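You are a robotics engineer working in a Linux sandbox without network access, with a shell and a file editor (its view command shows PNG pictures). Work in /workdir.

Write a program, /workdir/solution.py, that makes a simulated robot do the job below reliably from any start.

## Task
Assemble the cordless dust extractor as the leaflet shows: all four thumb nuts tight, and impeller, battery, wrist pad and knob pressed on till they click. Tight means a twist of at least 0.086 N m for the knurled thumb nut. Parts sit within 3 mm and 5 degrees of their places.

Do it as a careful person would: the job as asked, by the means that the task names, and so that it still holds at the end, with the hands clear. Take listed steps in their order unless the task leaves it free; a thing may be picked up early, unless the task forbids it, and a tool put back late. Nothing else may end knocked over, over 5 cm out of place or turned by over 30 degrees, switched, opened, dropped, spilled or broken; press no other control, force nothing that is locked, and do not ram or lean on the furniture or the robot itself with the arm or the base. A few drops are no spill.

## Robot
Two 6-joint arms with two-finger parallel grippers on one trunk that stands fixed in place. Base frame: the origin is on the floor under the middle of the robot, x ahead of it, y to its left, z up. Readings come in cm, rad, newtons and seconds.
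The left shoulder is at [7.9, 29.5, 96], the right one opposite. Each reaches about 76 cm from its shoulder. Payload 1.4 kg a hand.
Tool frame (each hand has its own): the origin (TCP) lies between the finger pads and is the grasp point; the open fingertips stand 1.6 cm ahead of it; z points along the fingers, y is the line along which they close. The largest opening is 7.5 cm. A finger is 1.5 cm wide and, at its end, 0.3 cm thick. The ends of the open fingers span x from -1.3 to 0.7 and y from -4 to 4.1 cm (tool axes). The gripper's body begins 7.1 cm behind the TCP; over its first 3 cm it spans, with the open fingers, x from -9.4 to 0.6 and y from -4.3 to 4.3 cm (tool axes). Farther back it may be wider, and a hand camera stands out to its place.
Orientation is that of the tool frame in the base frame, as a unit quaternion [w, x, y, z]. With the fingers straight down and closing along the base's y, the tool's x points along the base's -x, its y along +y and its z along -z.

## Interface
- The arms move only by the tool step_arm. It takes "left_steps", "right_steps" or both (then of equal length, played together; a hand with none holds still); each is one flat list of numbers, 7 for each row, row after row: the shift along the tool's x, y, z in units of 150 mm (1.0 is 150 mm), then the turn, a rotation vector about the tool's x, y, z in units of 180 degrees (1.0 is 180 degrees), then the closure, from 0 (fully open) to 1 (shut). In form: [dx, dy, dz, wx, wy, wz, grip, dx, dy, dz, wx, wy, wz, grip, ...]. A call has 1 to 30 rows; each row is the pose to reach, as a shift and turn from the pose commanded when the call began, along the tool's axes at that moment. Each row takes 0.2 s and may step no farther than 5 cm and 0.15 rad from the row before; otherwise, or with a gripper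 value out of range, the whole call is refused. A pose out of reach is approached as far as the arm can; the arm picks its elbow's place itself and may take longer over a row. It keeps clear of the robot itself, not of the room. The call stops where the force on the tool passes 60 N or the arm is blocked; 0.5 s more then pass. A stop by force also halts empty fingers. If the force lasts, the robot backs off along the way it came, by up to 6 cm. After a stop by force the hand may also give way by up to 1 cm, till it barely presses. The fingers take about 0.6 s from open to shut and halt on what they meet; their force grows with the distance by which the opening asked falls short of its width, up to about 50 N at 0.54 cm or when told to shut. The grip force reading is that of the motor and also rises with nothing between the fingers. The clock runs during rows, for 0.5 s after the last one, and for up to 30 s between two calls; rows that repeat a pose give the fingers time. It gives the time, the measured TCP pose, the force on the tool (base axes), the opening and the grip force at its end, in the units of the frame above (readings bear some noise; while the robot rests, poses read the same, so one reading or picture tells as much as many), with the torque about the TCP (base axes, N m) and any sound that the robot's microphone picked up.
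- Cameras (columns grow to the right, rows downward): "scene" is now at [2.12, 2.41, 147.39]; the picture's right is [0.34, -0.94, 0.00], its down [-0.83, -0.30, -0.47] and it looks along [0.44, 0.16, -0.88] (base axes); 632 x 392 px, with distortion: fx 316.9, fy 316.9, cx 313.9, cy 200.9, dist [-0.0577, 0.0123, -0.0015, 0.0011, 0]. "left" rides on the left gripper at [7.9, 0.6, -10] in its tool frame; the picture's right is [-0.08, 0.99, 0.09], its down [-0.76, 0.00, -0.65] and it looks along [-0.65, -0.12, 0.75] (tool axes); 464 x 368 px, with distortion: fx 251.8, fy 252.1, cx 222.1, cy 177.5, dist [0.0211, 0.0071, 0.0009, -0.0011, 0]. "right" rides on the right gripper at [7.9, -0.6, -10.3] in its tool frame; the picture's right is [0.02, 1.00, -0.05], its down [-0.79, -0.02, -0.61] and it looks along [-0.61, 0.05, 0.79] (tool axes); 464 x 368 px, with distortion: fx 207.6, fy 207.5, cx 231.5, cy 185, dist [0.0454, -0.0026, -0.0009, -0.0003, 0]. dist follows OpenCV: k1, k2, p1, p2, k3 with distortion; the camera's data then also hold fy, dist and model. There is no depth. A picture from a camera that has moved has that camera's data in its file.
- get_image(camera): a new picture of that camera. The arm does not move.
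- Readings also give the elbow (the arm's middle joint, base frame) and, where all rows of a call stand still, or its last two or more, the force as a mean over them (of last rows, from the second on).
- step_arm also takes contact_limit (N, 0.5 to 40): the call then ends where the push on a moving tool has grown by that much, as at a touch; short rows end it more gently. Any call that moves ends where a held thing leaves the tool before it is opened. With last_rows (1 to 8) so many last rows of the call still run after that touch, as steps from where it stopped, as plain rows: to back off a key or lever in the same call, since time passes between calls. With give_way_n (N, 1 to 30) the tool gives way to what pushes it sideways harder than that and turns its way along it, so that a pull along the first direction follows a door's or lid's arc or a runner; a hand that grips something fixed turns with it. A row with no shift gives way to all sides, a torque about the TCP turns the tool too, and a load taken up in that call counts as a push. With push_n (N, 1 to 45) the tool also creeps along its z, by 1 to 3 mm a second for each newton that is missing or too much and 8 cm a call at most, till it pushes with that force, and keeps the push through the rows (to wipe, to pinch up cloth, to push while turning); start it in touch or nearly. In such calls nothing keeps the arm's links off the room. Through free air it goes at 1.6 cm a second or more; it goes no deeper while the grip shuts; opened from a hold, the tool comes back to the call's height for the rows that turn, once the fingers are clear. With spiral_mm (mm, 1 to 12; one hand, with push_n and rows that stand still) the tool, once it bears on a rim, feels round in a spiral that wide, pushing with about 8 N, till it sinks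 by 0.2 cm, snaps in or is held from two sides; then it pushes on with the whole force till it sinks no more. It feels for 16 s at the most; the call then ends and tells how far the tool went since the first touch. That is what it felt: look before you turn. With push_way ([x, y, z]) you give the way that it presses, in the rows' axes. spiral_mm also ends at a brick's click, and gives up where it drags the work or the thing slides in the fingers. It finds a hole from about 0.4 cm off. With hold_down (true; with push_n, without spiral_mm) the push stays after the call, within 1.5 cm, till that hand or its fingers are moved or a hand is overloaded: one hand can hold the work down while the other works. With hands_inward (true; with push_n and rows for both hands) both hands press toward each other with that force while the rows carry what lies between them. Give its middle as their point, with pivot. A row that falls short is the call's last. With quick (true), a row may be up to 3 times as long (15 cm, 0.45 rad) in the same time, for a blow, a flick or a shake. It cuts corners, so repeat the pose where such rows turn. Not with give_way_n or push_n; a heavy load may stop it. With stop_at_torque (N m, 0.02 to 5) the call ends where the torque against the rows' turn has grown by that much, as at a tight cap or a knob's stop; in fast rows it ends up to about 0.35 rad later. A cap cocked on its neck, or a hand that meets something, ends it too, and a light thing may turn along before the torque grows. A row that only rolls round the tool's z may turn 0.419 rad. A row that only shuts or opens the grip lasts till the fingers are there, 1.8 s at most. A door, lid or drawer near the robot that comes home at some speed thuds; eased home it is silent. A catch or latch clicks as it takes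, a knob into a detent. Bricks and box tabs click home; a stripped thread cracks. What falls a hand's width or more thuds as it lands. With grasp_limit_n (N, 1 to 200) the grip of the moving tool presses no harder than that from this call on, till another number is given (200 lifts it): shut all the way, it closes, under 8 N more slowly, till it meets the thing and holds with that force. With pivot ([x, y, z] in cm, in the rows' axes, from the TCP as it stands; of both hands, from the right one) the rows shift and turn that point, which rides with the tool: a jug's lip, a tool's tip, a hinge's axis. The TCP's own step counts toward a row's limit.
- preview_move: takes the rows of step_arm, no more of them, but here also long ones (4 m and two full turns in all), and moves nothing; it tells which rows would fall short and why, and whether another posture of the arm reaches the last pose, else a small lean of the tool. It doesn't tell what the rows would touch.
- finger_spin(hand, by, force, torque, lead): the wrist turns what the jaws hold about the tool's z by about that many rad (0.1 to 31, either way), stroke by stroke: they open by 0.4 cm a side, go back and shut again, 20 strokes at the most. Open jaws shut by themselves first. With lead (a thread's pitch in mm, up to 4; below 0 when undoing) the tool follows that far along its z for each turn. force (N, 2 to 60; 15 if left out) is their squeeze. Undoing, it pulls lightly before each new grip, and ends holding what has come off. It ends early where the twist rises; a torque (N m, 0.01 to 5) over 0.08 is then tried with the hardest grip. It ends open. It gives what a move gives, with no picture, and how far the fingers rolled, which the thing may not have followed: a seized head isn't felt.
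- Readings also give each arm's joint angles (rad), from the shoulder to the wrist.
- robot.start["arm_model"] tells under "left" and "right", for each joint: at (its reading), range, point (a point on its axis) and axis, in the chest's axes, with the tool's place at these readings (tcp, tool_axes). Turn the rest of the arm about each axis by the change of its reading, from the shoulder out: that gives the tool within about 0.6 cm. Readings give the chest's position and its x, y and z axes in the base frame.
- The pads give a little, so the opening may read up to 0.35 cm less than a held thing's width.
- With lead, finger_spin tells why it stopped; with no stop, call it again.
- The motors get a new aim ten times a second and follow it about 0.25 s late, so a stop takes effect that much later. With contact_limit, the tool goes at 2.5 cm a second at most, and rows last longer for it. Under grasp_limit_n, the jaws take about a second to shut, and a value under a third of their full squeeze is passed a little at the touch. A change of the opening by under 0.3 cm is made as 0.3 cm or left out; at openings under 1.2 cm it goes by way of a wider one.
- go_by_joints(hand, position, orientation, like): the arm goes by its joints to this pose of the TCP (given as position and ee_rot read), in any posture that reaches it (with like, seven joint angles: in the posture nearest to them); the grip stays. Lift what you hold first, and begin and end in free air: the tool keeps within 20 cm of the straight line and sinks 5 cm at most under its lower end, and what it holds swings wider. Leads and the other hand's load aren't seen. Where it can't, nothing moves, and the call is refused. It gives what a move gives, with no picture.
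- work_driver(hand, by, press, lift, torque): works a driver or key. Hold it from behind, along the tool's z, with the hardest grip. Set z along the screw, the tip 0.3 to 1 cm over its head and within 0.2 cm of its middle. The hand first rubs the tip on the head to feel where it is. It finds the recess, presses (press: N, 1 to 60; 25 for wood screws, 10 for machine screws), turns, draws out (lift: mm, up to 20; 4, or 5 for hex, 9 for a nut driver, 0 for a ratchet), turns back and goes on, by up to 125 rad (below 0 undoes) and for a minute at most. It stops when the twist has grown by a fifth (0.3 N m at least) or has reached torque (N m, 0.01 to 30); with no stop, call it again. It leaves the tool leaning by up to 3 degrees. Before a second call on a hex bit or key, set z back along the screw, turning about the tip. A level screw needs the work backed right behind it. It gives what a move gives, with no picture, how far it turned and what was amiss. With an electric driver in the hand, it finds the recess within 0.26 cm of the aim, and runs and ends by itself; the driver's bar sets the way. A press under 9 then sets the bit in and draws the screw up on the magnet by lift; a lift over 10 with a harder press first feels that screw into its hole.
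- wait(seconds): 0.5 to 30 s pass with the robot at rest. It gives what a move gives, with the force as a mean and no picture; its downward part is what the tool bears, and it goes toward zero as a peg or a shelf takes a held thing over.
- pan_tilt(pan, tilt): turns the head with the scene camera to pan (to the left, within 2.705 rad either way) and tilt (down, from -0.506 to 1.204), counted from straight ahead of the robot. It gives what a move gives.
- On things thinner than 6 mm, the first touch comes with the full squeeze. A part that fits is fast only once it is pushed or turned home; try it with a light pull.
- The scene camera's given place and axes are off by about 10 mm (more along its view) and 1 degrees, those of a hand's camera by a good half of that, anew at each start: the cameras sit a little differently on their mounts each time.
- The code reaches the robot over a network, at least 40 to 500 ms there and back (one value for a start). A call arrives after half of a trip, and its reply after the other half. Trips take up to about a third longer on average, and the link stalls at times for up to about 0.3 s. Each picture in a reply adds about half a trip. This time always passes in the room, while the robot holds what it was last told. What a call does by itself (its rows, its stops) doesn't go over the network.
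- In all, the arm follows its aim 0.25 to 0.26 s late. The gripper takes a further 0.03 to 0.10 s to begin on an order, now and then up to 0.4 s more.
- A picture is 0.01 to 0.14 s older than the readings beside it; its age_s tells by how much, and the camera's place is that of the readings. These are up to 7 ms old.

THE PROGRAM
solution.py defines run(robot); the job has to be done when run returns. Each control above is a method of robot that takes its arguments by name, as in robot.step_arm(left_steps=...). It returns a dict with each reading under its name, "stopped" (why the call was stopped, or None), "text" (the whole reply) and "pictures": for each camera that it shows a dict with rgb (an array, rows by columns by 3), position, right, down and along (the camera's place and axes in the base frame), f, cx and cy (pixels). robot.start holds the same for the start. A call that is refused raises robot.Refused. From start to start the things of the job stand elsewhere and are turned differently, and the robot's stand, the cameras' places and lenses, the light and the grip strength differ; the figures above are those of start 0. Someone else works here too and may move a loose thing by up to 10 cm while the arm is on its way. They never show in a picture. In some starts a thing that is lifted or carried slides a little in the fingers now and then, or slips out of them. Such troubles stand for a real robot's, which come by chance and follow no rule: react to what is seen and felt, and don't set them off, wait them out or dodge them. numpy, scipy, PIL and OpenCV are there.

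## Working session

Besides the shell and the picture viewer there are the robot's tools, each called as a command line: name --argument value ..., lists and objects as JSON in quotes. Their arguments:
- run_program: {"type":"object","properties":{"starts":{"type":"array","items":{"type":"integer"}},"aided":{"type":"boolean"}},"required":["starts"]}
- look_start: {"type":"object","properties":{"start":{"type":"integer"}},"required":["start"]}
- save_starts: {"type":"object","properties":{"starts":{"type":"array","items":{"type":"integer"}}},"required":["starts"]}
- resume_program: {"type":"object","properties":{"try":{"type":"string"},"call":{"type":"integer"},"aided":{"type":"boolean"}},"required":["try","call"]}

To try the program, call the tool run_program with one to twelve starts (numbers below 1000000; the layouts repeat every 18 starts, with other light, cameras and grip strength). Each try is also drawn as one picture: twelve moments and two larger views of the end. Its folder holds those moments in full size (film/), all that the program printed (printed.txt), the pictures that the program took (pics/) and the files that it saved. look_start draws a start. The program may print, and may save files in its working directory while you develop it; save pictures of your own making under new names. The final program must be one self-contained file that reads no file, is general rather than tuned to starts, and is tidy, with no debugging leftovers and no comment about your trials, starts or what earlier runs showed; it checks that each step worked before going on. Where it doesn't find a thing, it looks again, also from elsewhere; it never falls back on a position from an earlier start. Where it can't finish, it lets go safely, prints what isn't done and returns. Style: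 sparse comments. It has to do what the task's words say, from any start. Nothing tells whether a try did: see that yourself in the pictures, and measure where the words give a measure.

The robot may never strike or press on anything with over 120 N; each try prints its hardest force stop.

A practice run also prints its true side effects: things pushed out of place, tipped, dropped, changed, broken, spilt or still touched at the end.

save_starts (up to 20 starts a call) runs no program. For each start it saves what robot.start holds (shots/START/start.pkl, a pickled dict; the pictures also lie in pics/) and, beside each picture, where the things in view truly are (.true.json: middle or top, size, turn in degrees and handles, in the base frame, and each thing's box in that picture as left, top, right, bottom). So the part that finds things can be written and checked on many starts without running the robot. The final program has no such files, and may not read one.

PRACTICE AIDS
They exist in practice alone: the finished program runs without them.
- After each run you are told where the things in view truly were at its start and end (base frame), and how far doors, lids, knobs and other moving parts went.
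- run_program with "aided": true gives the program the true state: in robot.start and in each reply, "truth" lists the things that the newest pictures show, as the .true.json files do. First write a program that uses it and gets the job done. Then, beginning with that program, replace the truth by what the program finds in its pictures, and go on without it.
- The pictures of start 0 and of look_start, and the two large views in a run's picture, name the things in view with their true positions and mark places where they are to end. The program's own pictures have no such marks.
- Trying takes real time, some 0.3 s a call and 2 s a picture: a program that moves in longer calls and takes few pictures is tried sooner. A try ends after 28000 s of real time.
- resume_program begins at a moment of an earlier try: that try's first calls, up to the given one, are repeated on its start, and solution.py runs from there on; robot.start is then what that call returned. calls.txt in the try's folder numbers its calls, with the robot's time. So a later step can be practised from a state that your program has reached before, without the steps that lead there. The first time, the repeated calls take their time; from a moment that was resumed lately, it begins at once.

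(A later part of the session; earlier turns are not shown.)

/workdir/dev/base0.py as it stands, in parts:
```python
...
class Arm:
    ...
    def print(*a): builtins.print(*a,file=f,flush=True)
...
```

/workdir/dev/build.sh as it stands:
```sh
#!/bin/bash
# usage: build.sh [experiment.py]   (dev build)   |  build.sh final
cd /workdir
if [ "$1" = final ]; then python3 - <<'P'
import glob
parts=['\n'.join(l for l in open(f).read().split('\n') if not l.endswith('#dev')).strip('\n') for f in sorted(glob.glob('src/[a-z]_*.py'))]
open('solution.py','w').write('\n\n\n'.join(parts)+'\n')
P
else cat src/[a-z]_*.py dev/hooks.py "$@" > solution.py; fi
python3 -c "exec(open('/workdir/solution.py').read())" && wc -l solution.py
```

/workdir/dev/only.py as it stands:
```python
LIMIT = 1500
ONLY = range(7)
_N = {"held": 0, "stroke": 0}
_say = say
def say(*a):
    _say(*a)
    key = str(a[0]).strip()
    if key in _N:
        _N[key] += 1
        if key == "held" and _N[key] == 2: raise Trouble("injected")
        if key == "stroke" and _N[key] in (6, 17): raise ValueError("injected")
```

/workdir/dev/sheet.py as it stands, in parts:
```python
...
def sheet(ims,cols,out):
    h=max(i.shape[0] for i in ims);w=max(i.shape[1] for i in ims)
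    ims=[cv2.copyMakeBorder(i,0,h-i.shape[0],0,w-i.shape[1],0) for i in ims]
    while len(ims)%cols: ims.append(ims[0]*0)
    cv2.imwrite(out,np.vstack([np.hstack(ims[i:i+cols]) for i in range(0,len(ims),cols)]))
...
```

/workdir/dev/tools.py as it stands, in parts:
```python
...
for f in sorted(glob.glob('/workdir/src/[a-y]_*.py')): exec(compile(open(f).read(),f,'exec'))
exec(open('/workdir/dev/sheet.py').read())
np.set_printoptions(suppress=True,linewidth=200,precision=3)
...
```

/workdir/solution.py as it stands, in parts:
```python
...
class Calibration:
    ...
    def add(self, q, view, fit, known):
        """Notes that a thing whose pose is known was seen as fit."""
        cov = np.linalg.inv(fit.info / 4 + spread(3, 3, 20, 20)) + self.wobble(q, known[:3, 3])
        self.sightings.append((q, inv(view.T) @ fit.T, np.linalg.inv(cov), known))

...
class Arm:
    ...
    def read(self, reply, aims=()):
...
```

```bash
cd /workdir && dev/sm 043 | cut -c1-400; for s in 167 166; do echo == $s; grep -E "STEP|TROUBLE|CONFIRM|TWIST|SET DOWN|CRASH|FAILED|Error|SEEK" runs/043_start$s/out.txt | cut -c1-200; done; tail -20 runs/043_start166/out.txt | cut -c1-200
```

```text
166 (4) |0@86 seek L5 [183 injected] > L9.|1@245 L20.|2@299 R20 > L15.|3@400 L25 > R16.|4@507 L10.|5@557 L10.|6@615 R10.T [805 injected BUGTraceback (most recent call l]T CRASH
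167 (5) |0@81 R15 [130 injected] > R15..|1@204 L20.|2@258 L20.|3@293 R14.|4@337 L25.|5@375 L20.|6@416 R15.T [590 injected BUGTraceback (most recent call l]T END@795 real 1228
== 167
  81.8 STEP 0 damper real 79
 130.8 TROUBLE injected 
 137.8 SET DOWN damper (47.52 -15.49 74.92 | -0.0 -0.0 y-9.5)
 204.9 CONFIRM 37 damper (0.89, 56, 0.06, 0.0) TRUE(-0.2 -0.2 -0.0 mm y-110 t0)
 204.9 STEP 1 damper real 203
 258.8 CONFIRM 46 damper (0.79, 49, 0.03, 0.0) TRUE(-0.0 -0.4 -0.0 mm y-96 t0)
 258.8 STEP 2 damper real 260
 293.5 CONFIRM 54 damper (0.78, 54, 0.06, 0.0) TRUE(0.6 0.5 -0.0 mm y157 t0)
 293.5 STEP 3 damper real 306
 337.1 CONFIRM 61 damper (0.81, 55, 0.04, 0.0) TRUE(-0.2 0.4 -0.0 mm y23 t0)
 337.1 STEP 4 fan frame real 356
 337.1 CONFIRM 62 damper (0.86, 57, 0.06, 0.0) TRUE(-0.2 -0.2 -0.0 mm y-110 t0)
 337.1 CONFIRM 63 damper (0.73, 40, 0.04, 0.0) TRUE(-0.0 -0.4 -0.0 mm y-96 t0)
 337.1 CONFIRM 64 damper (0.76, 44, 0.08, 0.0) TRUE(0.6 0.5 -0.0 mm y157 t0)
 337.1 CONFIRM 65 damper (0.78, 49, 0.04, 0.0) TRUE(-0.2 0.4 -0.0 mm y23 t0)
 375.8 CONFIRM 72 fan frame (0.75, 231, 0.06, 0.2) TRUE(0.4 1.1 -0.3 mm y-90 t0)
 375.8 STEP 5 impeller real 401
 416.0 CONFIRM 78 impeller (0.88, 102, 0.01, 0.8) TRUE(0.3 0.1 -0.3 mm y168 t0)
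 416.0 STEP 6 thumb nut real 491
 471.2 CONFIRM 91 thumb nut (0.85, 95, 0.05, 0.0) TRUE(-0.2 -0.2 -0.0 mm y-22 t0)
 501.5   TWIST 0.42 [0.08, 0.06, 0.08, 0.02, 0.06] TRUE(-0.2 -0.2 -0.0 mm y-67 t0)
 590.0 TROUBLE injected BUG Traceback (most recent call last):
    if key == "stroke" and _N[key] in (6, 17): raise ValueError("injected")
ValueError: injected
 607.9 CONFIRM 97 thumb nut (0.77, 85, 0.07, 0.0) TRUE(-0.2 -0.2 -2.0 mm y-171 t0)
 789.1   TWIST 6.56 [0.29, 0.29] TRUE(-0.2 -0.2 -4.0 mm y68 t0)
== 166
  86.4 STEP 0 damper real 76
  86.4 SEEK damper None
 183.3 TROUBLE injected 
 190.9 SET DOWN damper (33.82 -4.59 74.25 | 0.0 -0.0 y-136.6)
 245.4 CONFIRM 42 damper (0.77, 48, 0.03, 0.0) TRUE(-0.1 0.1 0.0 mm y-85 t0)
 245.4 STEP 1 damper real 219
 299.1 CONFIRM 49 damper (1.0, 35, 0.07, 0.0) TRUE(0.7 -0.4 0.0 mm y10 t0)
 299.1 STEP 2 damper real 277
 347.8 SET DOWN damper (27.82 -4.53 74.25 | -0.0 0.0 y45.0)
 400.5 CONFIRM 58 damper (0.78, 49, 0.03, 0.0) TRUE(0.4 0.4 0.0 mm y127 t0)
 400.5 STEP 3 damper real 387
 446.6 SET DOWN damper (33.82 -4.59 74.25 | -0.0 -0.0 y-150.0)
 507.5 CONFIRM 68 damper (0.78, 49, 0.01, 0.0) TRUE(0.2 0.9 0.0 mm y-117 t0)
 507.5 STEP 4 fan frame real 511
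 507.5 CONFIRM 69 damper (0.81, 51, 0.04, 0.1) TRUE(-0.1 0.1 0.0 mm y-85 t0)
 507.5 CONFIRM 70 damper (0.7, 37, 0.05, 0.0) TRUE(0.7 -0.4 0.0 mm y10 t0)
 507.5 CONFIRM 71 damper (0.74, 43, 0.08, 0.0) TRUE(0.4 0.4 0.0 mm y127 t0)
 507.5 CONFIRM 72 damper (0.78, 49, 0.01, 0.0) TRUE(0.2 0.9 0.0 mm y-117 t0)
 557.9 CONFIRM 79 fan frame (0.72, 225, 0.03, 0.3) TRUE(0.5 1.0 -0.3 mm y90 t0)
 557.9 STEP 5 impeller real 565
 615.3 CONFIRM 87 impeller (0.91, 108, 0.04, 0.6) TRUE(0.5 1.0 -0.3 mm y-37 t0)
 615.3 STEP 6 thumb nut real 671
 682.6 CONFIRM 100 thumb nut (0.85, 93, 0.06, 0.0) TRUE(-0.1 0.1 -0.0 mm y-13 t0)
 714.7   TWIST 0.42 [0.08, 0.04, 0.06, 0.09, 0.05] TRUE(-0.1 0.1 -0.0 mm y-53 t0)
 805.7 TROUBLE injected BUG Traceback (most recent call last):
    if key == "stroke" and _N[key] in (6, 17): raise ValueError("injected")
ValueError: injected
 825.1 CONFIRM 106 thumb nut (0.92, 57, 0.04, 0.0) TRUE(-0.1 0.1 -2.0 mm y-147 t0)
1010.9   TWIST 6.58 [0.22, 0.26] TRUE(-0.1 0.1 -4.0 mm y76 t0)
1016.8 CRASH Traceback (most recent call last):
    H.park(); H.overview(); say('FINAL', *[s.kind.name[-4:] + true_rel(s.kind.name, s.seat)[4:] for s in STEPS], 'real', int(time.time() - t0))
    if time.time() > DEV.get('deadline', 1e99): raise SystemError('dev deadline')
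SystemError: dev deadline
  File "solution.py", line 1193, in park
    self.travel(self.active, self.rest(self.active.side))
    ~~~~~~~~~~~^^^^^^^^^^^^^^^^^^^^^^^^^^^^^^^^^^^^^^^^^^
  File "solution.py", line 1185, in travel
    arm.follow([q for leg in legs for q in leg] or [goal], opening)
    ~~~~~~~~~~^^^^^^^^^^^^^^^^^^^^^^^^^^^^^^^^^^^^^^^^^^^^^^^^^^^^^
  File "solution.py", line 863, in follow
    self.play(np.array(aims) + extra, opening)
    ~~~~~~~~~^^^^^^^^^^^^^^^^^^^^^^^^^^^^^^^^^
  File "solution.py", line 840, in play
    self.read(self.robot.step_arm(**{self.hand + "_steps": [float(x) for x in steps]}, **options), aims)
    ~~~~~~~~~^^^^^^^^^^^^^^^^^^^^^^^^^^^^^^^^^^^^^^^^^^^^^^^^^^^^^^^^^^^^^^^^^^^^^^^^^^^^^^^^^^^^^^^^^^^
  File "solution.py", line 806, in read
    dev_reply(self, reply)  #dev
    ~~~~~~~~~^^^^^^^^^^^^^
  File "solution.py", line 2471, in dev_reply
    if time.time() > DEV.get('deadline', 1e99): raise SystemError('dev deadline')
                                                ^^^^^^^^^^^^^^^^^^^^^^^^^^^^^^^^^
SystemError: dev deadline
```

```bash
cd /workdir && echo "LIMIT = 13000" > dev/only.py && dev/build.sh final && (python3 -m pyflakes solution.py 2>&1 | head); grep -nE "DEV|say\(|dev_|truth|open\(|pickle|print\(|#" solution.py; sed -n 1,30p solution.py; awk 'length>140' solution.py | wc -l; python3 - <<'E'
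import ast,re
src=open('/workdir/solution.py').read(); t=ast.parse(src)
names=set()
for n in ast.walk(t):
    if isinstance(n,(ast.FunctionDef,ast.ClassDef)): names.add(n.name)
    if isinstance(n,ast.Name) and isinstance(n.ctx,ast.Store): names.add(n.id)
    if isinstance(n,ast.Attribute) and isinstance(n.ctx,ast.Store): names.add(n.attr)
    if isinstance(n,(ast.Import,ast.ImportFrom)):
        for a in n.names: names.add(a.asname or a.name)
print([n for n in names if len(re.findall(r'\b'+n+r'\b',src))<2])
for f in ast.walk(t):
    if isinstance(f,ast.FunctionDef):
        st={n.id for n in ast.walk(f) if isinstance(n,ast.Name) and isinstance(n.ctx,ast.Store)}|{a.arg for a in f.args.args}
        ld={n.id for n in ast.walk(f) if isinstance(n,ast.Name) and isinstance(n.ctx,ast.Load)}
        if st-ld-{'_','self'}: print(f.name,st-ld-{'_','self'})
E
```

```text
2401 solution.py
python3.13: No module named pyflakes
18:# ---------------------------------------------------------------- geometry
102:# ---------------------------------------------------------------- shapes and outline fitting
104:# For each paint: the mix of R, G and B that is higher inside its outline than outside.
388:# ---------------------------------------------------------------- the parts, each with its origin under its middle
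612:# ---------------------------------------------------------------- kinematics
767:# ---------------------------------------------------------------- one arm
808:            if short:  # unlike a stop, this leaves the motors pressing
1008:# ---------------------------------------------------------------- the room: what is where, and ways through it
1040:# Balls (x, y, z, radius) that fill the gripper's body and its camera.
1064:# The robot's own shelf and the feet of its arms, with the berth that it gives them.
1190:# ---------------------------------------------------------------- finding things
1358:        if share > 0.6 and thing.kind is NUT and thing.lying:  # on wood it has a faint outline, but a warmer colour
1499:# ---------------------------------------------------------------- picking up, moving and setting down
1593:        # A grazing view tells little about how far off the part is.
1675:        # Beside the board the last bit goes straight down, as a dip's arc would meet the board's edge.
1792:        # Each way of facing the part, with how far its top is then tipped forward.
1923:# ---------------------------------------------------------------- the job
2395:        print(f"Stopped: {trouble}. Not done: {', '.join(step.kind.name for step in left)}.")
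2401:        print(f"The hand could not be drawn clear: {trouble}.")
"""Assembles the cordless dust extractor. Lengths are in cm, poses are 4x4 matrices."""
import contextlib
import copy
import dataclasses
import functools
import itertools
import re

import cv2
import numpy as np
from scipy.spatial import ConvexHull

DEG = np.pi / 180
UP = np.array([0.0, 0.0, 1.0])
norm = np.linalg.norm


# ---------------------------------------------------------------- geometry

def rot(vector):
    return cv2.Rodrigues(np.asarray(vector, float))[0]


def rotvec(R):
    v = np.array([R[2, 1] - R[1, 2], R[0, 2] - R[2, 0], R[1, 0] - R[0, 1]]) / 2
    return v if v @ v < 1e-8 and np.trace(R) > 0 else cv2.Rodrigues(R)[0].ravel()


def rot_z(angle):
    return rot([0, 0, angle])
0
['run']
off_spokes {'z'}
```

```bash
cd /workdir && cp -r src snaps/src_044 && cp solution.py snaps/final_044.py && df -h /workdir | tail -1
```

```text
/dev/vda        252G   13G   69G  16% /
```

run_program --starts '[172,173,174,175,176,177,178,182,184,185]'

```text
start 172: the program ran to its end; ended at 2375 s after 1159 calls; force stops 0; side effects: none; picture: runs/044_start172/film.png
truly, at the start (base frame, cm): extractor chassis middle [54.9, 3.4, 77.2], turned -85.0 degrees; rubber damper middle [44.8, 37.4, 74.7], turned 45.0 degrees; rubber damper middle [49.3, 37.8, 74.7], turned 21.0 degrees; rubber damper middle [37.2, 13.2, 73.8], turned -140.0 degrees; rubber damper middle [37.2, 8.1, 73.8], turned -48.0 degrees; fan frame middle [62.4, 18.6, 75.4], turned 62.0 degrees; extractor hood middle [58.7, 35.7, 78.4], turned 79.0 degrees; pleated filter middle [61.6, -14.1, 75.3], turned 165.0 degrees; top grille middle [63.8, -29.0, 75.2], turned 91.0 degrees; fan impeller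 middle [51.2, 19.6, 75.8], turned -55.0 degrees; knurled thumb nut middle [42.3, -15.7, 74.8], turned -62.0 degrees; knurled thumb nut middle [53.0, -8.8, 74.8], turned 87.0 degrees; knurled thumb nut middle [37.6, -18.9, 73.9], turned 43.0 degrees; knurled thumb nut middle [53.6, -23.0, 74.8], turned -29.0 degrees; battery pack middle [47.2, 29.1, 75.1], turned 123.0 degrees; wrist pad middle [49.0, -28.3, 75.9], turned -112.0 degrees
truly, at the end (base frame, cm): extractor chassis middle [48.8, 6.5, 77.2], turned -87.0 degrees; fan frame middle [51.3, 6.6, 78.3], turned 93.0 degrees; extractor hood middle [51.3, 6.5, 79.8], turned 3.0 degrees; pleated filter middle [51.4, 6.5, 82.7], turned 93.0 degrees; top grille middle [51.4, 6.6, 84.4], turned 93.0 degrees; fan impeller middle [51.3, 6.6, 79.1], turned -63.0 degrees; knurled thumb nut middle [55.1, 3.2, 80.2], turned -93.0 degrees; knurled thumb nut middle [54.8, 10.3, 80.2], turned 97.0 degrees; knurled thumb nut middle [47.6, 10.0, 80.2], turned 54.0 degrees; knurled thumb nut middle [48.0, 2.9, 80.2], turned -68.0 degrees; wrist pad middle [42.5, 8.2, 77.3], turned -87.0 degrees; speed knob middle [42.8, 1.6, 76.5], turned -102.0 degrees

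start 173: the program ran to its end; ended at 2163 s after 995 calls; force stops 0; side effects: none; picture: runs/044_start173/film.png
truly, at the start (base frame, cm): extractor chassis middle [40.1, -0.9, 78.8], turned -83.0 degrees; rubber damper middle [32.2, 27.8, 76.3], turned 2.0 degrees; rubber damper middle [27.5, 21.8, 76.3], turned 65.0 degrees; rubber damper middle [35.2, 12.4, 76.3], turned -125.0 degrees; rubber damper middle [34.7, 18.5, 76.3], turned 135.0 degrees; fan frame middle [49.9, 16.3, 77.0], turned -72.0 degrees; extractor hood middle [47.9, 35.6, 80.0], turned -5.0 degrees; pleated filter middle [50.4, -15.6, 76.9], turned 52.0 degrees; top grille middle [47.3, -30.9, 76.8], turned -85.0 degrees; fan impeller middle [26.7, 0.7, 77.4], turned -160.0 degrees; knurled thumb nut middle [36.1, -16.3, 76.4], turned -64.0 degrees; knurled thumb nut middle [26.7, -8.6, 76.4], turned -27.0 degrees; knurled thumb nut middle [37.2, -19.7, 76.4], turned -66.0 degrees; knurled thumb nut middle [24.8, -36.1, 75.5], turned -35.0 degrees; battery pack middle [33.0, 35.4, 76.7], turned -24.0 degrees; wrist pad middle [35.3, -31.7, 77.5], turned 102.0 degrees
truly, at the end (base frame, cm): extractor chassis middle [39.3, -0.3, 78.8], turned -83.0 degrees; rubber damper middle [38.8, -4.0, 78.2], turned -79.0 degrees; fan frame middle [41.8, 0.0, 79.9], turned -83.0 degrees; extractor hood middle [41.8, 0.0, 81.4], turned -83.0 degrees; pleated filter middle [41.8, -0.1, 84.3], turned 97.0 degrees; top grille middle [41.8, -0.1, 86.0], turned -83.0 degrees; fan impeller middle [41.8, 0.0, 80.7], turned -175.0 degrees; knurled thumb nut middle [45.0, 4.0, 81.8], turned -66.0 degrees; knurled thumb nut middle [37.9, 3.1, 81.8], turned -26.0 degrees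; knurled thumb nut middle [45.9, -3.1, 81.8], turned 118.0 degrees; knurled thumb nut middle [38.8, -4.0, 81.8], turned -94.0 degrees; wrist pad middle [32.9, 0.9, 78.9], turned -84.0 degrees; speed knob middle [33.7, -5.6, 78.1], turned 63.0 degrees

start 174: the program ran to its end; ended at 2665 s after 1046 calls; force stops 0; side effects: none; picture: runs/044_start174/film.png
truly, at the start (base frame, cm): extractor chassis middle [39.4, 5.9, 78.4], turned -91.0 degrees; rubber damper middle [36.7, 36.0, 75.9], turned 30.0 degrees; rubber damper middle [28.6, 40.4, 75.9], turned -106.0 degrees; rubber damper middle [23.2, 11.6, 75.0], turned 9.0 degrees; rubber damper middle [28.9, 23.1, 75.9], turned -62.0 degrees; fan frame middle [47.6, 21.4, 76.7], turned -111.0 degrees; extractor hood middle [45.1, 35.9, 79.6], turned -85.0 degrees; pleated filter middle [44.8, -25.8, 76.5], turned 163.0 degrees; top grille middle [48.7, -9.3, 76.5], turned -66.0 degrees; fan impeller middle [36.4, 19.0, 77.0], turned -163.0 degrees; knurled thumb nut middle [25.5, -9.1, 76.1], turned 14.0 degrees; knurled thumb nut middle [26.8, 1.3, 76.1], turned 16.0 degrees; knurled thumb nut middle [22.8, -18.8, 75.2], turned -87.0 degrees; knurled thumb nut middle [33.9, -24.6, 76.1], turned -14.0 degrees; battery pack middle [22.8, 30.9, 75.5], turned 93.0 degrees; wrist pad middle [27.6, -26.5, 77.2], turned 93.0 degrees
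truly, at the end (base frame, cm): extractor chassis middle [39.1, 6.6, 78.4], turned -90.0 degrees; fan frame middle [41.6, 6.6, 79.6], turned -180.0 degrees; extractor hood middle [41.6, 6.6, 81.0], turned -90.0 degrees; pleated filter middle [41.6, 6.7, 83.9], turned 90.0 degrees; top grille middle [41.6, 6.5, 85.7], turned -90.0 degrees; fan impeller middle [41.6, 6.6, 80.4], turned -175.0 degrees; knurled thumb nut middle [45.3, 3.1, 81.5], turned 50.0 degrees; knurled thumb nut middle [38.1, 10.2, 81.5], turned 61.0 degrees; knurled thumb nut middle [38.1, 3.0, 81.5], turned -55.0 degrees; knurled thumb nut middle [45.2, 10.2, 81.5], turned -79.0 degrees; wrist pad middle [32.8, 8.6, 78.6], turned 90.0 degrees; speed knob middle [32.9, 2.0, 77.8], turned -107.0 degrees

start 175: the program ran to its end; ended at 2296 s after 1088 calls; force stops 1, the hardest at 60 N; side effects: none; picture: runs/044_start175/film.png
truly, at the start (base frame, cm): extractor chassis middle [33.5, 13.0, 77.4], turned -83.0 degrees; rubber damper middle [27.0, 46.7, 75.0], turned -141.0 degrees; rubber damper middle [20.1, 40.7, 75.0], turned -12.0 degrees; rubber damper middle [20.6, 11.8, 75.0], turned -155.0 degrees; rubber damper middle [18.7, 30.6, 75.0], turned -161.0 degrees; fan frame middle [39.8, 31.0, 75.7], turned -144.0 degrees; extractor hood middle [36.9, 43.2, 78.7], turned 105.0 degrees; pleated filter middle [40.9, -1.9, 75.6], turned -129.0 degrees; top grille middle [44.9, -17.9, 75.5], turned -89.0 degrees; fan impeller middle [29.3, 29.1, 76.0], turned 102.0 degrees; knurled thumb nut middle [30.0, -1.3, 75.1], turned -12.0 degrees; knurled thumb nut middle [16.8, 6.5, 74.4], turned 90.0 degrees; knurled thumb nut middle [25.5, -15.2, 75.1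], turned -30.0 degrees; knurled thumb nut middle [23.3, -10.0, 75.1], turned 159.0 degrees; battery pack middle [35.8, 54.2, 75.1], turned -148.0 degrees; wrist pad middle [32.8, -16.9, 76.2], turned 99.0 degrees
truly, at the end (base frame, cm): extractor chassis middle [32.8, 14.3, 77.4], turned -83.0 degrees; extractor hood middle [35.3, 14.7, 80.1], turned 97.0 degrees; pleated filter middle [35.4, 14.6, 83.0], turned -83.0 degrees; top grille middle [35.3, 14.7, 84.7], turned -83.0 degrees; wrist pad middle [26.4, 15.5, 77.6], turned 98.0 degrees; speed knob middle [27.2, 9.0, 76.8], turned 166.0 degrees; extractor lesson board middle [33.0, 12.9, 74.3], turned -83.0 degrees

start 176: the program ran to its end; ended at 2268 s after 1116 calls; force stops 0; side effects: none; picture: runs/044_start176/film.png
truly, at the start (base frame, cm): extractor chassis middle [47.7, 4.2, 77.5], turned -85.0 degrees; rubber damper middle [30.5, 27.0, 74.1], turned -65.0 degrees; rubber damper middle [35.0, 34.8, 75.0], turned -161.0 degrees; rubber damper middle [32.9, -1.1, 75.0], turned -61.0 degrees; rubber damper middle [38.1, 15.4, 75.0], turned 168.0 degrees; fan frame middle [55.1, 19.4, 75.8], turned 111.0 degrees; extractor hood middle [53.2, 40.1, 78.7], turned -57.0 degrees; pleated filter middle [50.9, -14.3, 75.6], turned 28.0 degrees; top grille middle [51.6, -30.6, 75.6], turned 78.0 degrees; fan impeller middle [44.5, 18.3, 76.1], turned 128.0 degrees; knurled thumb nut middle [32.2, -12.3, 75.2], turned -51.0 degrees; knurled thumb nut middle [29.8, 13.8, 74.5], turned 93.0 degrees; knurled thumb nut middle [33.1, -28.9, 75.2], turned -67.0 degrees; knurled thumb nut middle [43.8, -19.5, 75.2], turned 139.0 degrees; battery pack middle [40.9, 29.4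, 75.5], turned -124.0 degrees; wrist pad middle [40.3, -30.2, 76.3], turned 74.0 degrees
truly, at the end (base frame, cm): extractor chassis middle [42.1, 3.6, 77.5], turned -87.0 degrees; rubber damper middle [48.1, 7.6, 76.9], turned 129.0 degrees; fan frame middle [44.7, 3.8, 78.7], turned 94.0 degrees; extractor hood middle [44.7, 3.8, 80.1], turned -87.0 degrees; pleated filter middle [44.6, 3.7, 83.0], turned -87.0 degrees; top grille middle [44.7, 3.7, 84.8], turned 93.0 degrees; fan impeller middle [44.7, 3.8, 79.5], turned 113.0 degrees; knurled thumb nut middle [40.9, 7.1, 80.6], turned -48.0 degrees; knurled thumb nut middle [41.4, 0.0, 80.6], turned -46.0 degrees; knurled thumb nut middle [48.1, 7.5, 80.6], turned -98.0 degrees; knurled thumb nut middle [48.5, 0.4, 80.6], turned 138.0 degrees; wrist pad middle [35.8, 5.2, 77.7], turned 93.0 degrees; speed knob middle [36.2, -1.4, 76.9], turned 90.0 degrees

start 177: the program ran to its end; ended at 2235 s after 1100 calls; force stops 0; side effects: none; picture: runs/044_start177/film.png
truly, at the start (base frame, cm): extractor chassis middle [47.2, 4.5, 78.2], turned -94.0 degrees; rubber damper middle [37.1, 24.7, 75.7], turned -162.0 degrees; rubber damper middle [32.5, 25.9, 75.7], turned -71.0 degrees; rubber damper middle [27.3, 17.8, 74.8], turned -11.0 degrees; rubber damper middle [44.7, 20.1, 75.7], turned 17.0 degrees; fan frame middle [49.5, 25.4, 76.5], turned 44.0 degrees; extractor hood middle [52.7, 43.2, 79.2], turned 147.0 degrees; pleated filter middle [51.9, -16.5, 76.3], turned 99.0 degrees; top grille middle [49.5, -31.4, 76.3], turned -67.0 degrees; fan impeller middle [28.9, 6.6, 76.8], turned -78.0 degrees; knurled thumb nut middle [38.0, -34.7, 75.9], turned 154.0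 degrees; knurled thumb nut middle [32.0, -14.7, 75.9], turned 97.0 degrees; knurled thumb nut middle [26.6, -22.3, 75.0], turned 32.0 degrees; knurled thumb nut middle [36.2, -31.9, 75.9], turned -91.0 degrees; battery pack middle [34.4, 41.4, 76.2], turned 149.0 degrees; wrist pad middle [29.8, -32.9, 77.0], turned 125.0 degrees
truly, at the end (base frame, cm): extractor chassis middle [43.7, 3.2, 78.2], turned -91.0 degrees; extractor hood middle [46.3, 3.2, 80.8], turned 89.0 degrees; pleated filter middle [46.3, 3.3, 83.7], turned 89.0 degrees; top grille middle [46.2, 3.3, 85.5], turned -1.0 degrees; wrist pad middle [37.6, 5.4, 78.4], turned -92.0 degrees; speed knob middle [37.4, -1.2, 77.6], turned 113.0 degrees

start 178: the program ran to its end; ended at 2680 s after 1178 calls; force stops 0; side effects: none; picture: runs/044_start178/film.png
truly, at the start (base frame, cm): extractor chassis middle [56.3, -3.0, 78.3], turned 88.0 degrees; rubber damper middle [35.8, 27.1, 75.8], turned 100.0 degrees; rubber damper middle [49.1, 24.9, 75.8], turned -48.0 degrees; rubber damper middle [36.3, 7.0, 75.8], turned 55.0 degrees; rubber damper middle [43.0, -16.0, 75.8], turned 44.0 degrees; fan frame middle [57.3, 15.8, 76.6], turned -117.0 degrees; extractor hood middle [55.9, 37.0, 79.3], turned -149.0 degrees; pleated filter middle [59.0, -19.2, 76.4], turned -88.0 degrees; top grille middle [62.8, -34.5, 76.4], turned 96.0 degrees; fan impeller middle [36.8, 17.2, 76.9], turned -95.0 degrees; knurled thumb nut middle [37.4, -18.4, 76.0], turned -137.0 degrees; knurled thumb nut middle [35.5, -23.5, 75.3], turned 97.0 degrees; knurled thumb nut middle [35.9, -38.1, 75.1], turned 156.0 degrees; knurled thumb nut middle [42.0, -34.0, 76.0], turned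 -21.0 degrees; battery pack middle [37.7, 32.2, 76.3], turned 146.0 degrees; wrist pad middle [47.4, -23.4, 77.1], turned 70.0 degrees
truly, at the end (base frame, cm): extractor chassis middle [44.3, -1.4, 78.3], turned 88.0 degrees; fan frame middle [41.7, -1.3, 79.5], turned 178.0 degrees; extractor hood middle [41.7, -1.4, 80.9], turned 178.0 degrees; pleated filter middle [41.6, -1.3, 83.8], turned -92.0 degrees; top grille middle [41.6, -1.4, 85.6], turned 178.0 degrees; fan impeller middle [41.7, -1.3, 80.3], turned -120.0 degrees; knurled thumb nut middle [38.3, 2.4, 81.4], turned -130.0 degrees; knurled thumb nut middle [45.4, 2.1, 81.4], turned -176.0 degrees; knurled thumb nut middle [38.0, -4.8, 81.4], turned 174.0 degrees; knurled thumb nut middle [45.2, -5.0, 81.4], turned 9.0 degrees; wrist pad middle [50.4, -3.6, 78.5], turned 88.0 degrees

start 182: the program ran to its end; ended at 2753 s after 1344 calls; force stops 0; side effects: none; picture: runs/044_start182/film.png
truly, at the start (base frame, cm): extractor chassis middle [52.1, 1.0, 78.3], turned -45.0 degrees; rubber damper middle [33.6, 23.8, 75.8], turned -62.0 degrees; rubber damper middle [34.7, 20.4, 75.8], turned -115.0 degrees; rubber damper middle [37.4, 10.2, 75.8], turned -63.0 degrees; rubber damper middle [31.5, 6.5, 74.9], turned 127.0 degrees; fan frame middle [52.3, 21.2, 76.6], turned 6.0 degrees; extractor hood middle [41.8, 34.1, 79.5], turned 33.0 degrees; pleated filter middle [68.0, -5.0, 76.4], turned 152.0 degrees; top grille middle [79.3, -16.4, 76.4], turned 32.0 degrees; fan impeller middle [45.2, 11.6, 76.9], turned 77.0 degrees; knurled thumb nut middle [66.4, -30.1, 76.0], turned -147.0 degrees; knurled thumb nut middle [71.1, -30.5, 76.0], turned 43.0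 degrees; knurled thumb nut middle [53.2, -22.5, 75.1], turned 62.0 degrees; knurled thumb nut middle [60.9, -30.6, 75.1], turned -90.0 degrees; battery pack middle [25.2, 11.7, 75.9], turned 167.0 degrees; wrist pad middle [63.2, -19.1, 77.1], turned -5.0 degrees
truly, at the end (base frame, cm): extractor chassis middle [48.2, 2.8, 78.3], turned -74.0 degrees; extractor hood middle [50.6, 3.5, 80.9], turned -74.0 degrees; pleated filter middle [50.6, 3.6, 83.8], turned 107.0 degrees; top grille middle [50.7, 3.5, 85.6], turned 16.0 degrees; wrist pad middle [41.7, 2.9, 78.5], turned 106.0 degrees; speed knob middle [43.6, -3.4, 77.7], turned -1.0 degrees

start 184: the program ran to its end; ended at 2110 s after 1031 calls; force stops 0; side effects: none; picture: runs/044_start184/film.png
truly, at the start (base frame, cm): extractor chassis middle [34.2, 5.1, 77.3], turned 89.0 degrees; rubber damper middle [40.6, 39.8, 74.8], turned -140.0 degrees; rubber damper middle [37.0, 41.1, 73.9], turned 75.0 degrees; rubber damper middle [19.3, 18.6, 73.9], turned 134.0 degrees; rubber damper middle [19.5, 14.1, 73.9], turned 136.0 degrees; fan frame middle [41.9, 19.5, 75.5], turned 168.0 degrees; extractor hood middle [43.8, 31.3, 78.5], turned 87.0 degrees; pleated filter middle [45.0, -12.7, 75.4], turned -73.0 degrees; top grille middle [41.7, -30.0, 75.3], turned 89.0 degrees; fan impeller middle [29.2, 23.4, 75.9], turned 67.0 degrees; knurled thumb nut middle [22.7, -9.4, 74.9], turned -133.0 degrees; knurled thumb nut middle [20.5, -36.7, 74.9], turned 82.0 degrees; knurled thumb nut middle [28.0, -27.4, 74.9], turned -20.0 degrees; knurled thumb nut middle [20.9, -33.4, 74.9], turned 106.0 degrees; battery pack middle [22.9, 36.0, 75.2], turned -65.0 degrees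; wrist pad middle [29.9, -33.8, 76.0], turned 51.0 degrees
truly, at the end (base frame, cm): extractor chassis middle [20.8, 4.0, 77.2], turned -41.0 degrees; rubber damper middle [22.1, 11.0, 76.7], turned -29.0 degrees; fan frame middle [22.5, 5.9, 78.4], turned 49.0 degrees; extractor hood middle [44.0, 31.4, 78.5], turned 87.0 degrees; pleated filter middle [45.0, -12.6, 75.4], turned -74.0 degrees; top grille middle [41.8, -29.9, 75.3], turned 89.0 degrees; fan impeller middle [22.5, 5.8, 79.2], turned -80.0 degrees; knurled thumb nut middle [17.4, 5.5, 80.2], turned 35.0 degrees; knurled thumb nut middle [22.8, 0.8, 80.2], turned 118.0 degrees; knurled thumb nut middle [27.5, 6.2, 80.3], turned -59.0 degrees; knurled thumb nut middle [22.1, 10.9, 80.3], turned -64.0 degrees; battery pack middle [23.0, 36.1, 75.2], turned -65.0 degrees; wrist pad middle [29.9, -33.7, 76.0], turned 51.0 degrees; speed knob middle [18.9, -17.5, 74.1], turned -32.0 degrees; pink t-shirt middle [61.6, -41.0, 77.8], its own corners (two of the hem, then the upper outer ends) [[52.2, -41.7, 73.7], [62.6, -39.2, 73.5], [53.4, -53.8, 74.6], [54.8, -35.0, 73.5]], the middle of its top edge [72.6, -44.3, 73.9], 12% lying open
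Stopped: the seat of the battery is out of reach. Not done: battery, wrist pad, knob, hood, filter, grille.

start 185: the program ran to its end; ended at 2346 s after 1113 calls; force stops 0; side effects: none; picture: runs/044_start185/film.png
truly, at the start (base frame, cm): extractor chassis middle [42.3, -5.0, 78.2], turned 95.0 degrees; rubber damper middle [36.4, 20.5, 75.7], turned -86.0 degrees; rubber damper middle [37.8, 17.8, 75.7], turned 10.0 degrees; rubber damper middle [29.7, -5.0, 75.7], turned 7.0 degrees; rubber damper middle [29.4, 0.4, 75.7], turned 144.0 degrees; fan frame middle [52.6, 9.3, 76.5], turned 55.0 degrees; extractor hood middle [49.2, 24.9, 79.4], turned -60.0 degrees; pleated filter middle [47.6, -40.7, 76.3], turned -77.0 degrees; top grille middle [44.8, -24.0, 76.3], turned 79.0 degrees; fan impeller middle [40.4, 9.8, 76.8], turned -94.0 degrees; knurled thumb nut middle [29.6, -11.2, 75.9], turned -162.0 degrees; knurled thumb nut middle [32.4, -22.0, 75.9], turned 45.0 degrees; knurled thumb nut middle [23.2, -33.2, 75.0], turned 19.0 degrees; knurled thumb nut middle [24.4, -40.9, 75.0], turned -101.0 degrees; battery pack middle [28.4, 25.4, 76.2], turned -157.0 degrees; wrist pad middle [30.8, -34.1, 77.0], turned -5.0 degrees
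truly, at the end (base frame, cm): extractor chassis middle [39.9, -3.9, 78.2], turned 92.0 degrees; rubber damper middle [40.7, -0.3, 77.6], turned 13.0 degrees; fan frame middle [37.3, -4.0, 79.4], turned 2.0 degrees; extractor hood middle [37.3, -4.0, 80.8], turned -88.0 degrees; pleated filter middle [37.2, -3.9, 83.7], turned -88.0 degrees; top grille middle [37.2, -4.0, 85.5], turned 92.0 degrees; fan impeller middle [37.3, -4.0, 80.2], turned -98.0 degrees; knurled thumb nut middle [41.0, -7.4, 81.3], turned 160.0 degrees; knurled thumb nut middle [33.6, -0.5, 81.3], turned 10.0 degrees; knurled thumb nut middle [33.9, -7.7, 81.3], turned 126.0 degrees; knurled thumb nut middle [40.7, -0.3, 81.3], turned -114.0 degrees; wrist pad middle [46.2, -5.7, 78.4], turned 92.0 degrees
```

```bash
cd /workdir; for d in runs/044_*; do echo $d $(ls $d/pics | grep -c _scene.png) $(ls $d/pics | grep _scene.png | sed 's/_scene.png//' | sort -n | tr '\n' ' ') $(cat $d/printed.txt); done; ls runs/044_start184/pics | grep png | sort -n | sed 's/.png//; s/_right/R/; s/_left/L/; s/_scene/S/' | tr '\n' ' '; dev/pics 044_start184 380 1250 9
```

```text
runs/044_start172 3 000 005 625
runs/044_start173 2 000 005
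runs/044_start174 2 000 005
runs/044_start175 3 000 005 222
runs/044_start176 4 000 005 598 1073
runs/044_start177 5 000 005 611 618 1141
runs/044_start178 3 000 005 809
runs/044_start182 7 000 005 742 1281 1334 1343 1382
runs/044_start184 21 000 005 061 280 639 661 739 882 1079 1080 1081 1082 1083 1084 1085 1086 1087 1088 1089 1090 1091 Stopped: the seat of the battery is out of reach. Not done: battery, wrist pad, knob, hood, filter, grille.
runs/044_start185 4 000 005 1033 1048
000L 000R 000S 005S 009R 012R 014R 017R 019R 022R 024R 026R 029R 031R 036L 039L 041L 044L 046L 049L 051L 053L 056L 058L 061S 064L 067L 070L 073L 075L 085L 089L 093L 096L 101L 105L 109L 113L 120L 122L 125L 128L 133L 136L 141L 156L 161L 166L 169L 173L 177L 180L 184L 202R 205R 210R 215R 216R 219R 223R 224R 225R 226R 227R 232L 235L 240L 245L 250L 256L 258L 261L 267L 280S 290R 294R 299R 306R 318R 320R 323R 329R 333R 335R 337R 338R 341R 344R 347R 351R 355R 357R 367R 369R 386R 393R 395R 407R 413R 415R 422R 424R 430R 432R 439R 441R 452R 459R 461R 467R 471R 478R 480R 486R 488R 494R 497R 501R 506R 511R 514R 516R 518R 519R 523R 526R 529R 533R 536R 540R 550R 567R 584R 600R 617R 634R 639S 642L 644L 646L 650L 656L 661S 664L 666L 668L 671L 679L 681L 687R 691R 696R 699R 701R 703R 704R 711R 715R 718R 722R 725R 727R 739S 742L 744L 746L 749L 759L 761L 767L 769L 775L 777L 784L 786L 792L 794L 800L 802L 808L 810L 817L 819L 830L 836L 838L 850L 852L 863L 869L 871L 877L 882S 885L 887L 889L 892L 898L 905L 907L 913R 916R 921R 927R 929R 931R 932R 936R 940R 943R 947R 950R 953R 963R 965R 971R 973R 984R 1001R 1017R 1029R 1031R 1037R 1043R 1045R 1056R 1062R 1070R 1072R 1079S 1080S 1081S 1082S 1083S 1084S 1085S 1086S 1087S 1088S 1089S 1090S 1091S 
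```

View /workdir/v/a.png

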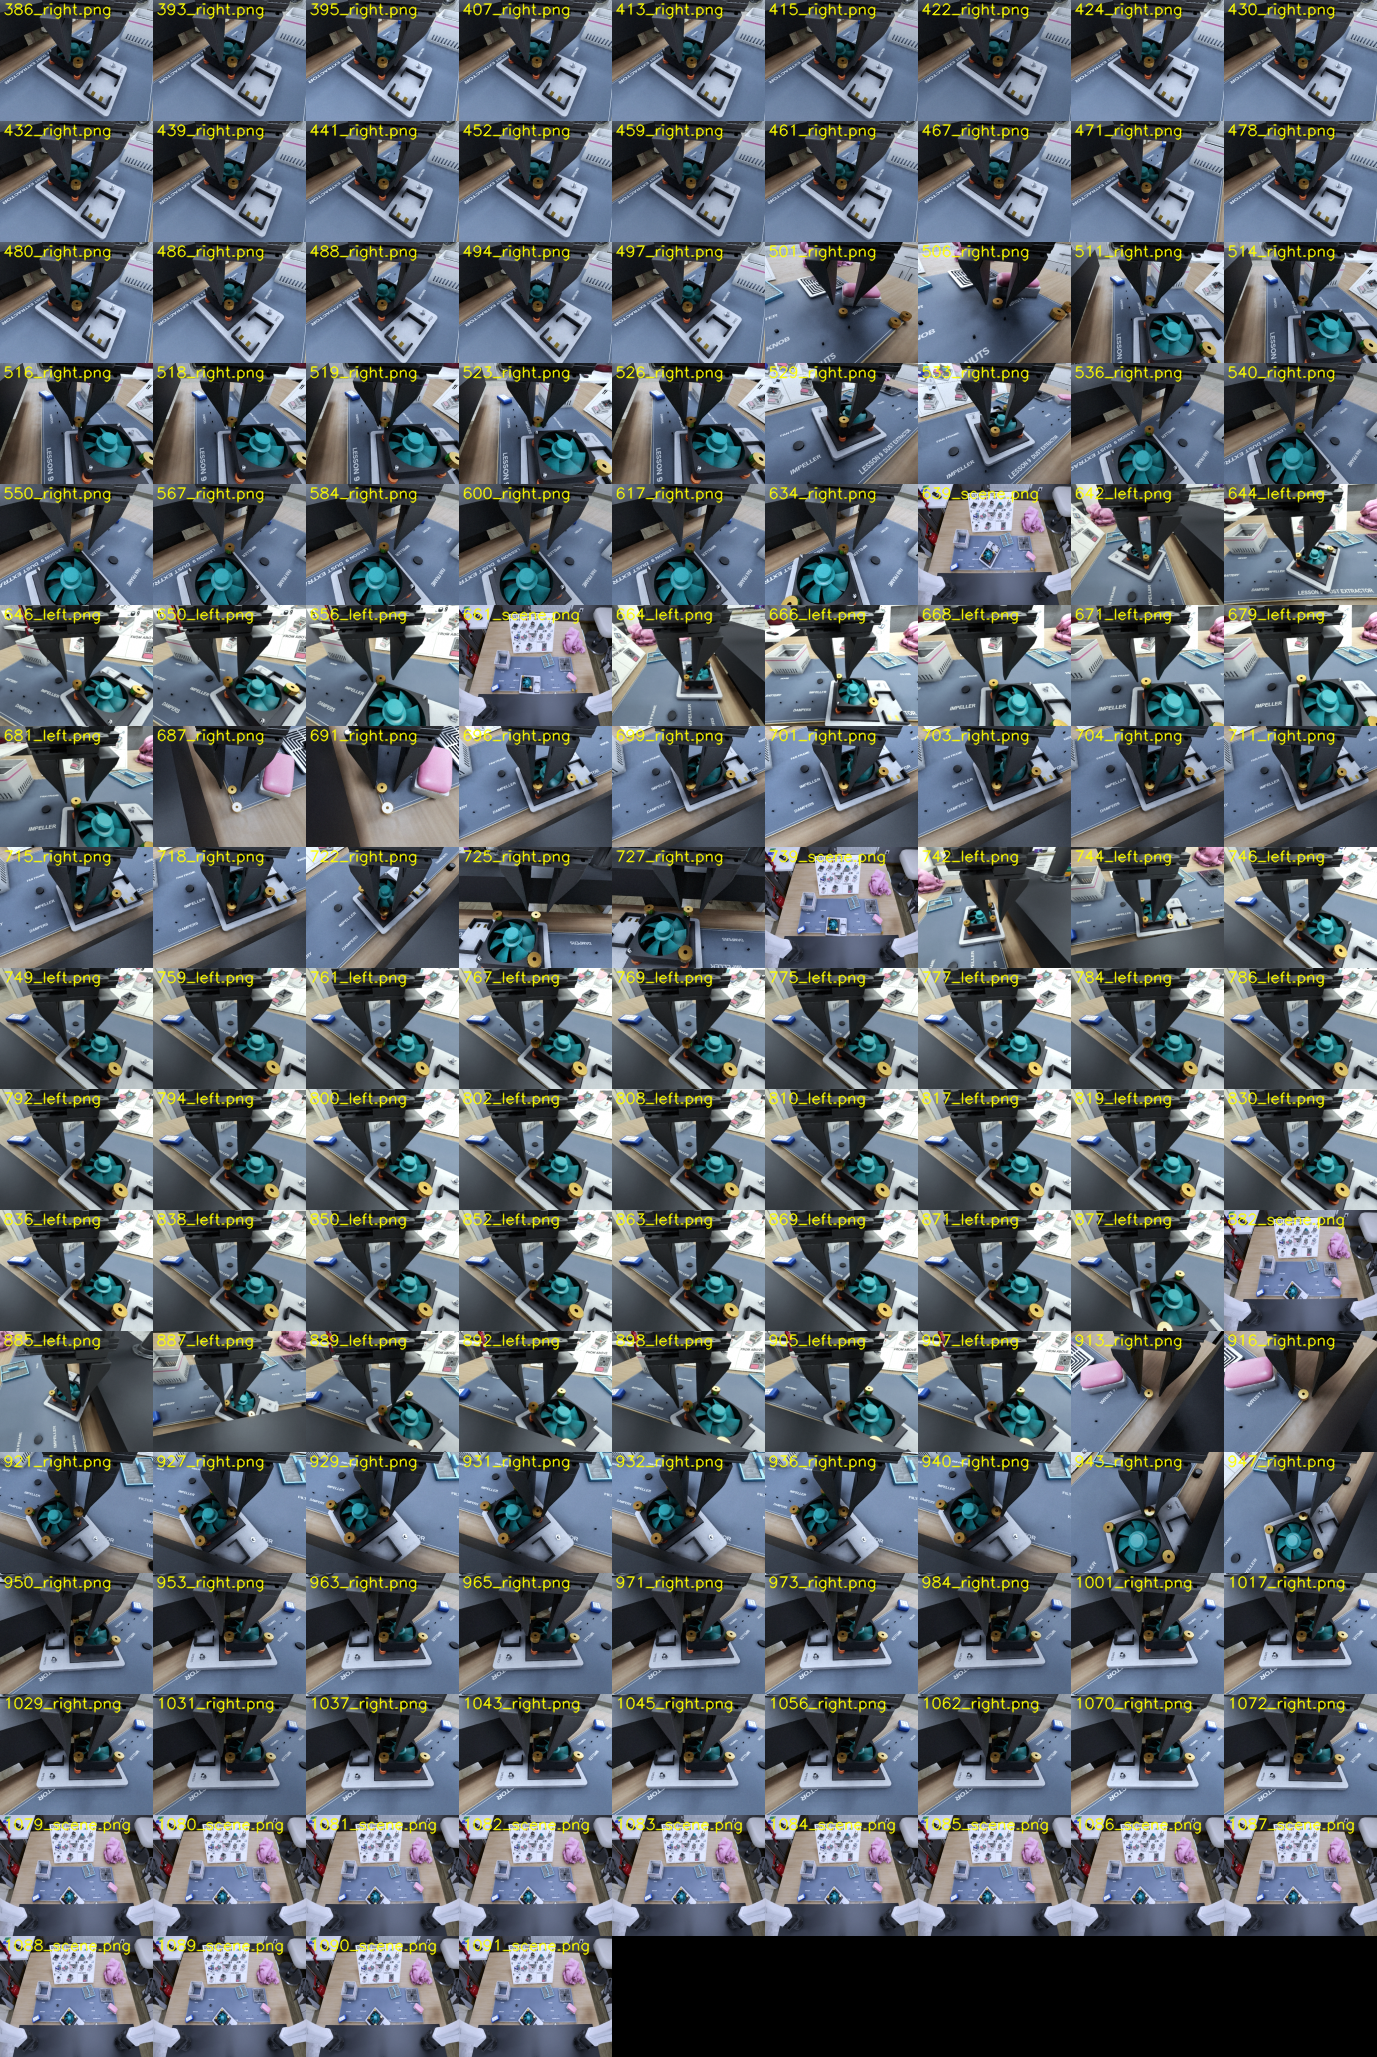

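```bash
cd /workdir; cat > /tmp/t.py <<'E'
import glob,re,numpy as np
rows=[]
for f in sorted(glob.glob('/workdir/runs/03[5-8]_*/out.txt')+glob.glob('/workdir/runs/043_*/out.txt')):
    cur=None
    for l in open(f):
        w=l.split()
        if len(w)<2: continue
        if w[1]=='STEP': cur=None
        if w[1]=='TIGHTEN':
            if cur is None: cur=dict(f=f.split('/')[3][4:].replace('start',''),s=[],yaw=0); rows.append(cur)
            cur['s'].append(w[2][0].upper()+str(round(float(w[3]))))
        if cur is None: continue
        if w[1]=='stroke':
            t=float(w[2]); cur['s'].append(('%.1f:'%t if t>5.2 else '')+'%d'%round(100*float(w[3])))
        if w[1]=='TWIST':
            r=eval(l[l.index('['):l.index(']')+1]); cur['s'].append('T%.1f[%s]'%(float(w[2]),' '.join('%d'%round(100*x) for x in r)))
        if w[1]=='base' and 'hidden' not in l:
            y=float(w[-1].strip(']'))
            if abs(y)>2.5: cur['s'].append('<<%.0f>>'%y)
import random
random.seed(1)
print(len(rows), sum(any('<<' in x for x in r['s']) for r in rows))
for r in rows:
    if any('<<' in x for x in r['s']) or random.random()<0.22: print(r['f'],' '.join(r['s']))
E
python3 /tmp/t.py | cut -c1-220
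```

```text
89 2
110 R20 T0.3[5 5 7 6 4] 7 7 6 4 5 10 7 7 6 7 4 5 5.3:7 5.7:5 6.1:15 6.5:20 T6.5[17 22 31 31]
110 R35 T0.2[16 19 24 22 17] 72 7 12 <<-5>> L35 10 9 9 <<-5>> L35 14 9 L35 11 9 11 <<8>> 9 10 33 R35 R35
119 R15 T0.4[9 5 7 10 9] 10 6 10 7 7 5 7 7 7 10 4 7 5.3:6 5.7:5 6.1:9 6.5:13 T6.6[29 19 8 22 31]
123 L10 T0.4[9 9 5 8 6] 7 12 8 7 9 7 8 9 8 7 6 9 5.4:6 5.8:7 6.1:15 6.5:14 T6.6[25 22 8 9 29]
127 R10 T0.4[9 7 10 7 9] 10 11 7 9 7 6 7 5 9 6 11 7 5.4:11 5.8:8 6.1:16 6.5:9 T6.6[30 37 37]
128 L30 L30 L30 T0.2[11 10 13 7 8] 9 9 <<10>> L30 13 <<3>> 7 L30 28 9 <<4>> 12 8 L35 10 <<10>>
128 R20 T0.3[7 4 6 6 3] 7 9 8 7 8 7 8 19 17 13 4 8 5.3:9 5.7:10 6.1:7 6.5:14 T6.5[26 36 36]
129 R10 T0.4[8 6 6 6 9] 5 6 9 11 9 7 9 12 8 10 7 7 5.4:10 5.8:6 6.1:9 6.5:9 T6.5[31 31]
131 R10 T0.4[6 4 6 6 6] 5 9 8 5 5 7 6 8 6 7 5 4 5.4:10 5.8:4 6.2:19 6.5:17 T6.6[32 32]
131 R10 T0.4[2 5 7 8 3] 6 3 4 10 6 7 7 5 7 6 3 8 5.4:5 5.8:6 6.2:22 6.5:22 T6.6[40 40]
135 R15 T0.4[7 5 9 3 11] 6 7 7 6 8 2 8 9 11 9 4 7 5.4:5 5.8:9 6.2:16 6.5:4 T6.6[28 31 31]
135 L10 T0.4[5 6 6 5 9] 4 9 4 9 9 2 5 4 6 9 6 2 5.4:7 5.8:7 6.1:13 6.5:15 T6.6[10 22 28]
136 L15 T0.2[10 7 11 8 7] 12 5 5 7 7 5 7 9 5 7 8 6 5 5.5:8 5.9:6 6.3:17 6.7:17 T6.7[46 46]
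138 L10 T0.3[5 9 6 8 6] 7 7 7 10 6 7 5 7 2 8 6 7 5.3:5 5.6:5 6.0:18 6.4:13 T6.5[21 14 7 19 31 31]
146 L20 T0.2[9 11 11 10 13] 6 6 8 8 2 8 10 6 6 9 7 7 6 5.5:6 5.9:10 L20 6.3:15 6.6:16 T6.7[12 28 21 12 11] 7.1:15 T7.2[9 29 18 9 7] L20 T7.7[29 18 7 16 33]
148 R10 T0.3[5 5 8 5 8] 10 6 6 8 7 7 11 14 9 9 6 9 5.2:10 5.6:9 6.0:10 6.4:10 6.8:12 T6.8[24 31 31]
155 L15 T0.4[7 5 7 7 9] 7 6 5 4 4 5 4 7 7 4 7 5 5.3:5 5.7:5 6.1:23 6.5:18 T6.5[33 33]
155 R10 T0.2[10 5 9 4 7] 5 9 9 7 8 5 5 10 8 7 7 5 5.2:6 5.6:8 6.0:7 6.4:20 6.8:23 T6.8[37 37]
159 L10 T0.4[5 10 9 10 7] 11 4 6 11 9 7 9 5 9 8 5 7 5.4:4 5.8:10 6.2:18 6.5:13 T6.6[29 40 40]
```

```bash
cd /workdir && cat dev/multi | head -30; python3 - <<'E'
import cv2,glob,re,numpy as np
exec(open('/workdir/dev/sheet.py').read())
ims=[]
for s,ns in ((172,[625]),(175,[222]),(176,[598,1073]),(177,[611,618,1141]),(178,[809]),(182,[742,1382]),(184,[280,739]),(185,[1033,1048])):
    fs=sorted(glob.glob(f'/workdir/runs/044_start{s}/pics/*.png'),key=lambda f:int(f.split('/')[-1].split('_')[0]))
    for n in ns:
        i=[k for k,f in enumerate(fs) if f.endswith(f'/{n}_scene.png')][0]
        for f in fs[i-2:i+2]:
            im=cv2.resize(cv2.imread(f),(232,184),interpolation=cv2.INTER_AREA); cv2.putText(im,f'{s} '+f.split('/')[-1][:-4],(2,14),0,.5,(0,255,255),1,cv2.LINE_AA); ims.append(im)
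sheet(ims,8,'/workdir/v/a.png')
E
```

```text
#!/usr/bin/env python3
# multi RUN start:n,n start:n [size=] [r=] [cols=]
import sys; A=sys.argv[1:]; exec(open('/workdir/dev/tools.py').read())
o=dict(size=330,r=0,cols=4); ims=[]
for a in A[1:]:
    if '=' in a: o[a.split('=')[0]]=int(a.split('=')[1])
for a in A[1:]:
    if ':' not in a: continue
    s,ns=a.split(':'); L=runlog(f'{A[0]}_*start{s}')
    for n in map(int,ns.split(',')):
        v=[mkview(d) for d in L if d['kind']=='view' and d['n']==n][0]; F=[type('F',(),d) for d in L if d['kind']=='fit' and d['n']==n]; r=o['r']
        if r: ims.append(draw(v,fits=F,s=o['size']/2/r,box=around(v,apply(v.tool,(0,0,2)),r),text=f'{s}:{n} {v.tag}',gamma=.75))
        else: ims.append(draw(v,fits=F,s=o['size']/v.size[0],text=f'{s}:{n} {v.tag}',gamma=.75,flip=hasattr(v,'tool')))
sheet(ims,o['cols'],'/workdir/v/a.png')
```

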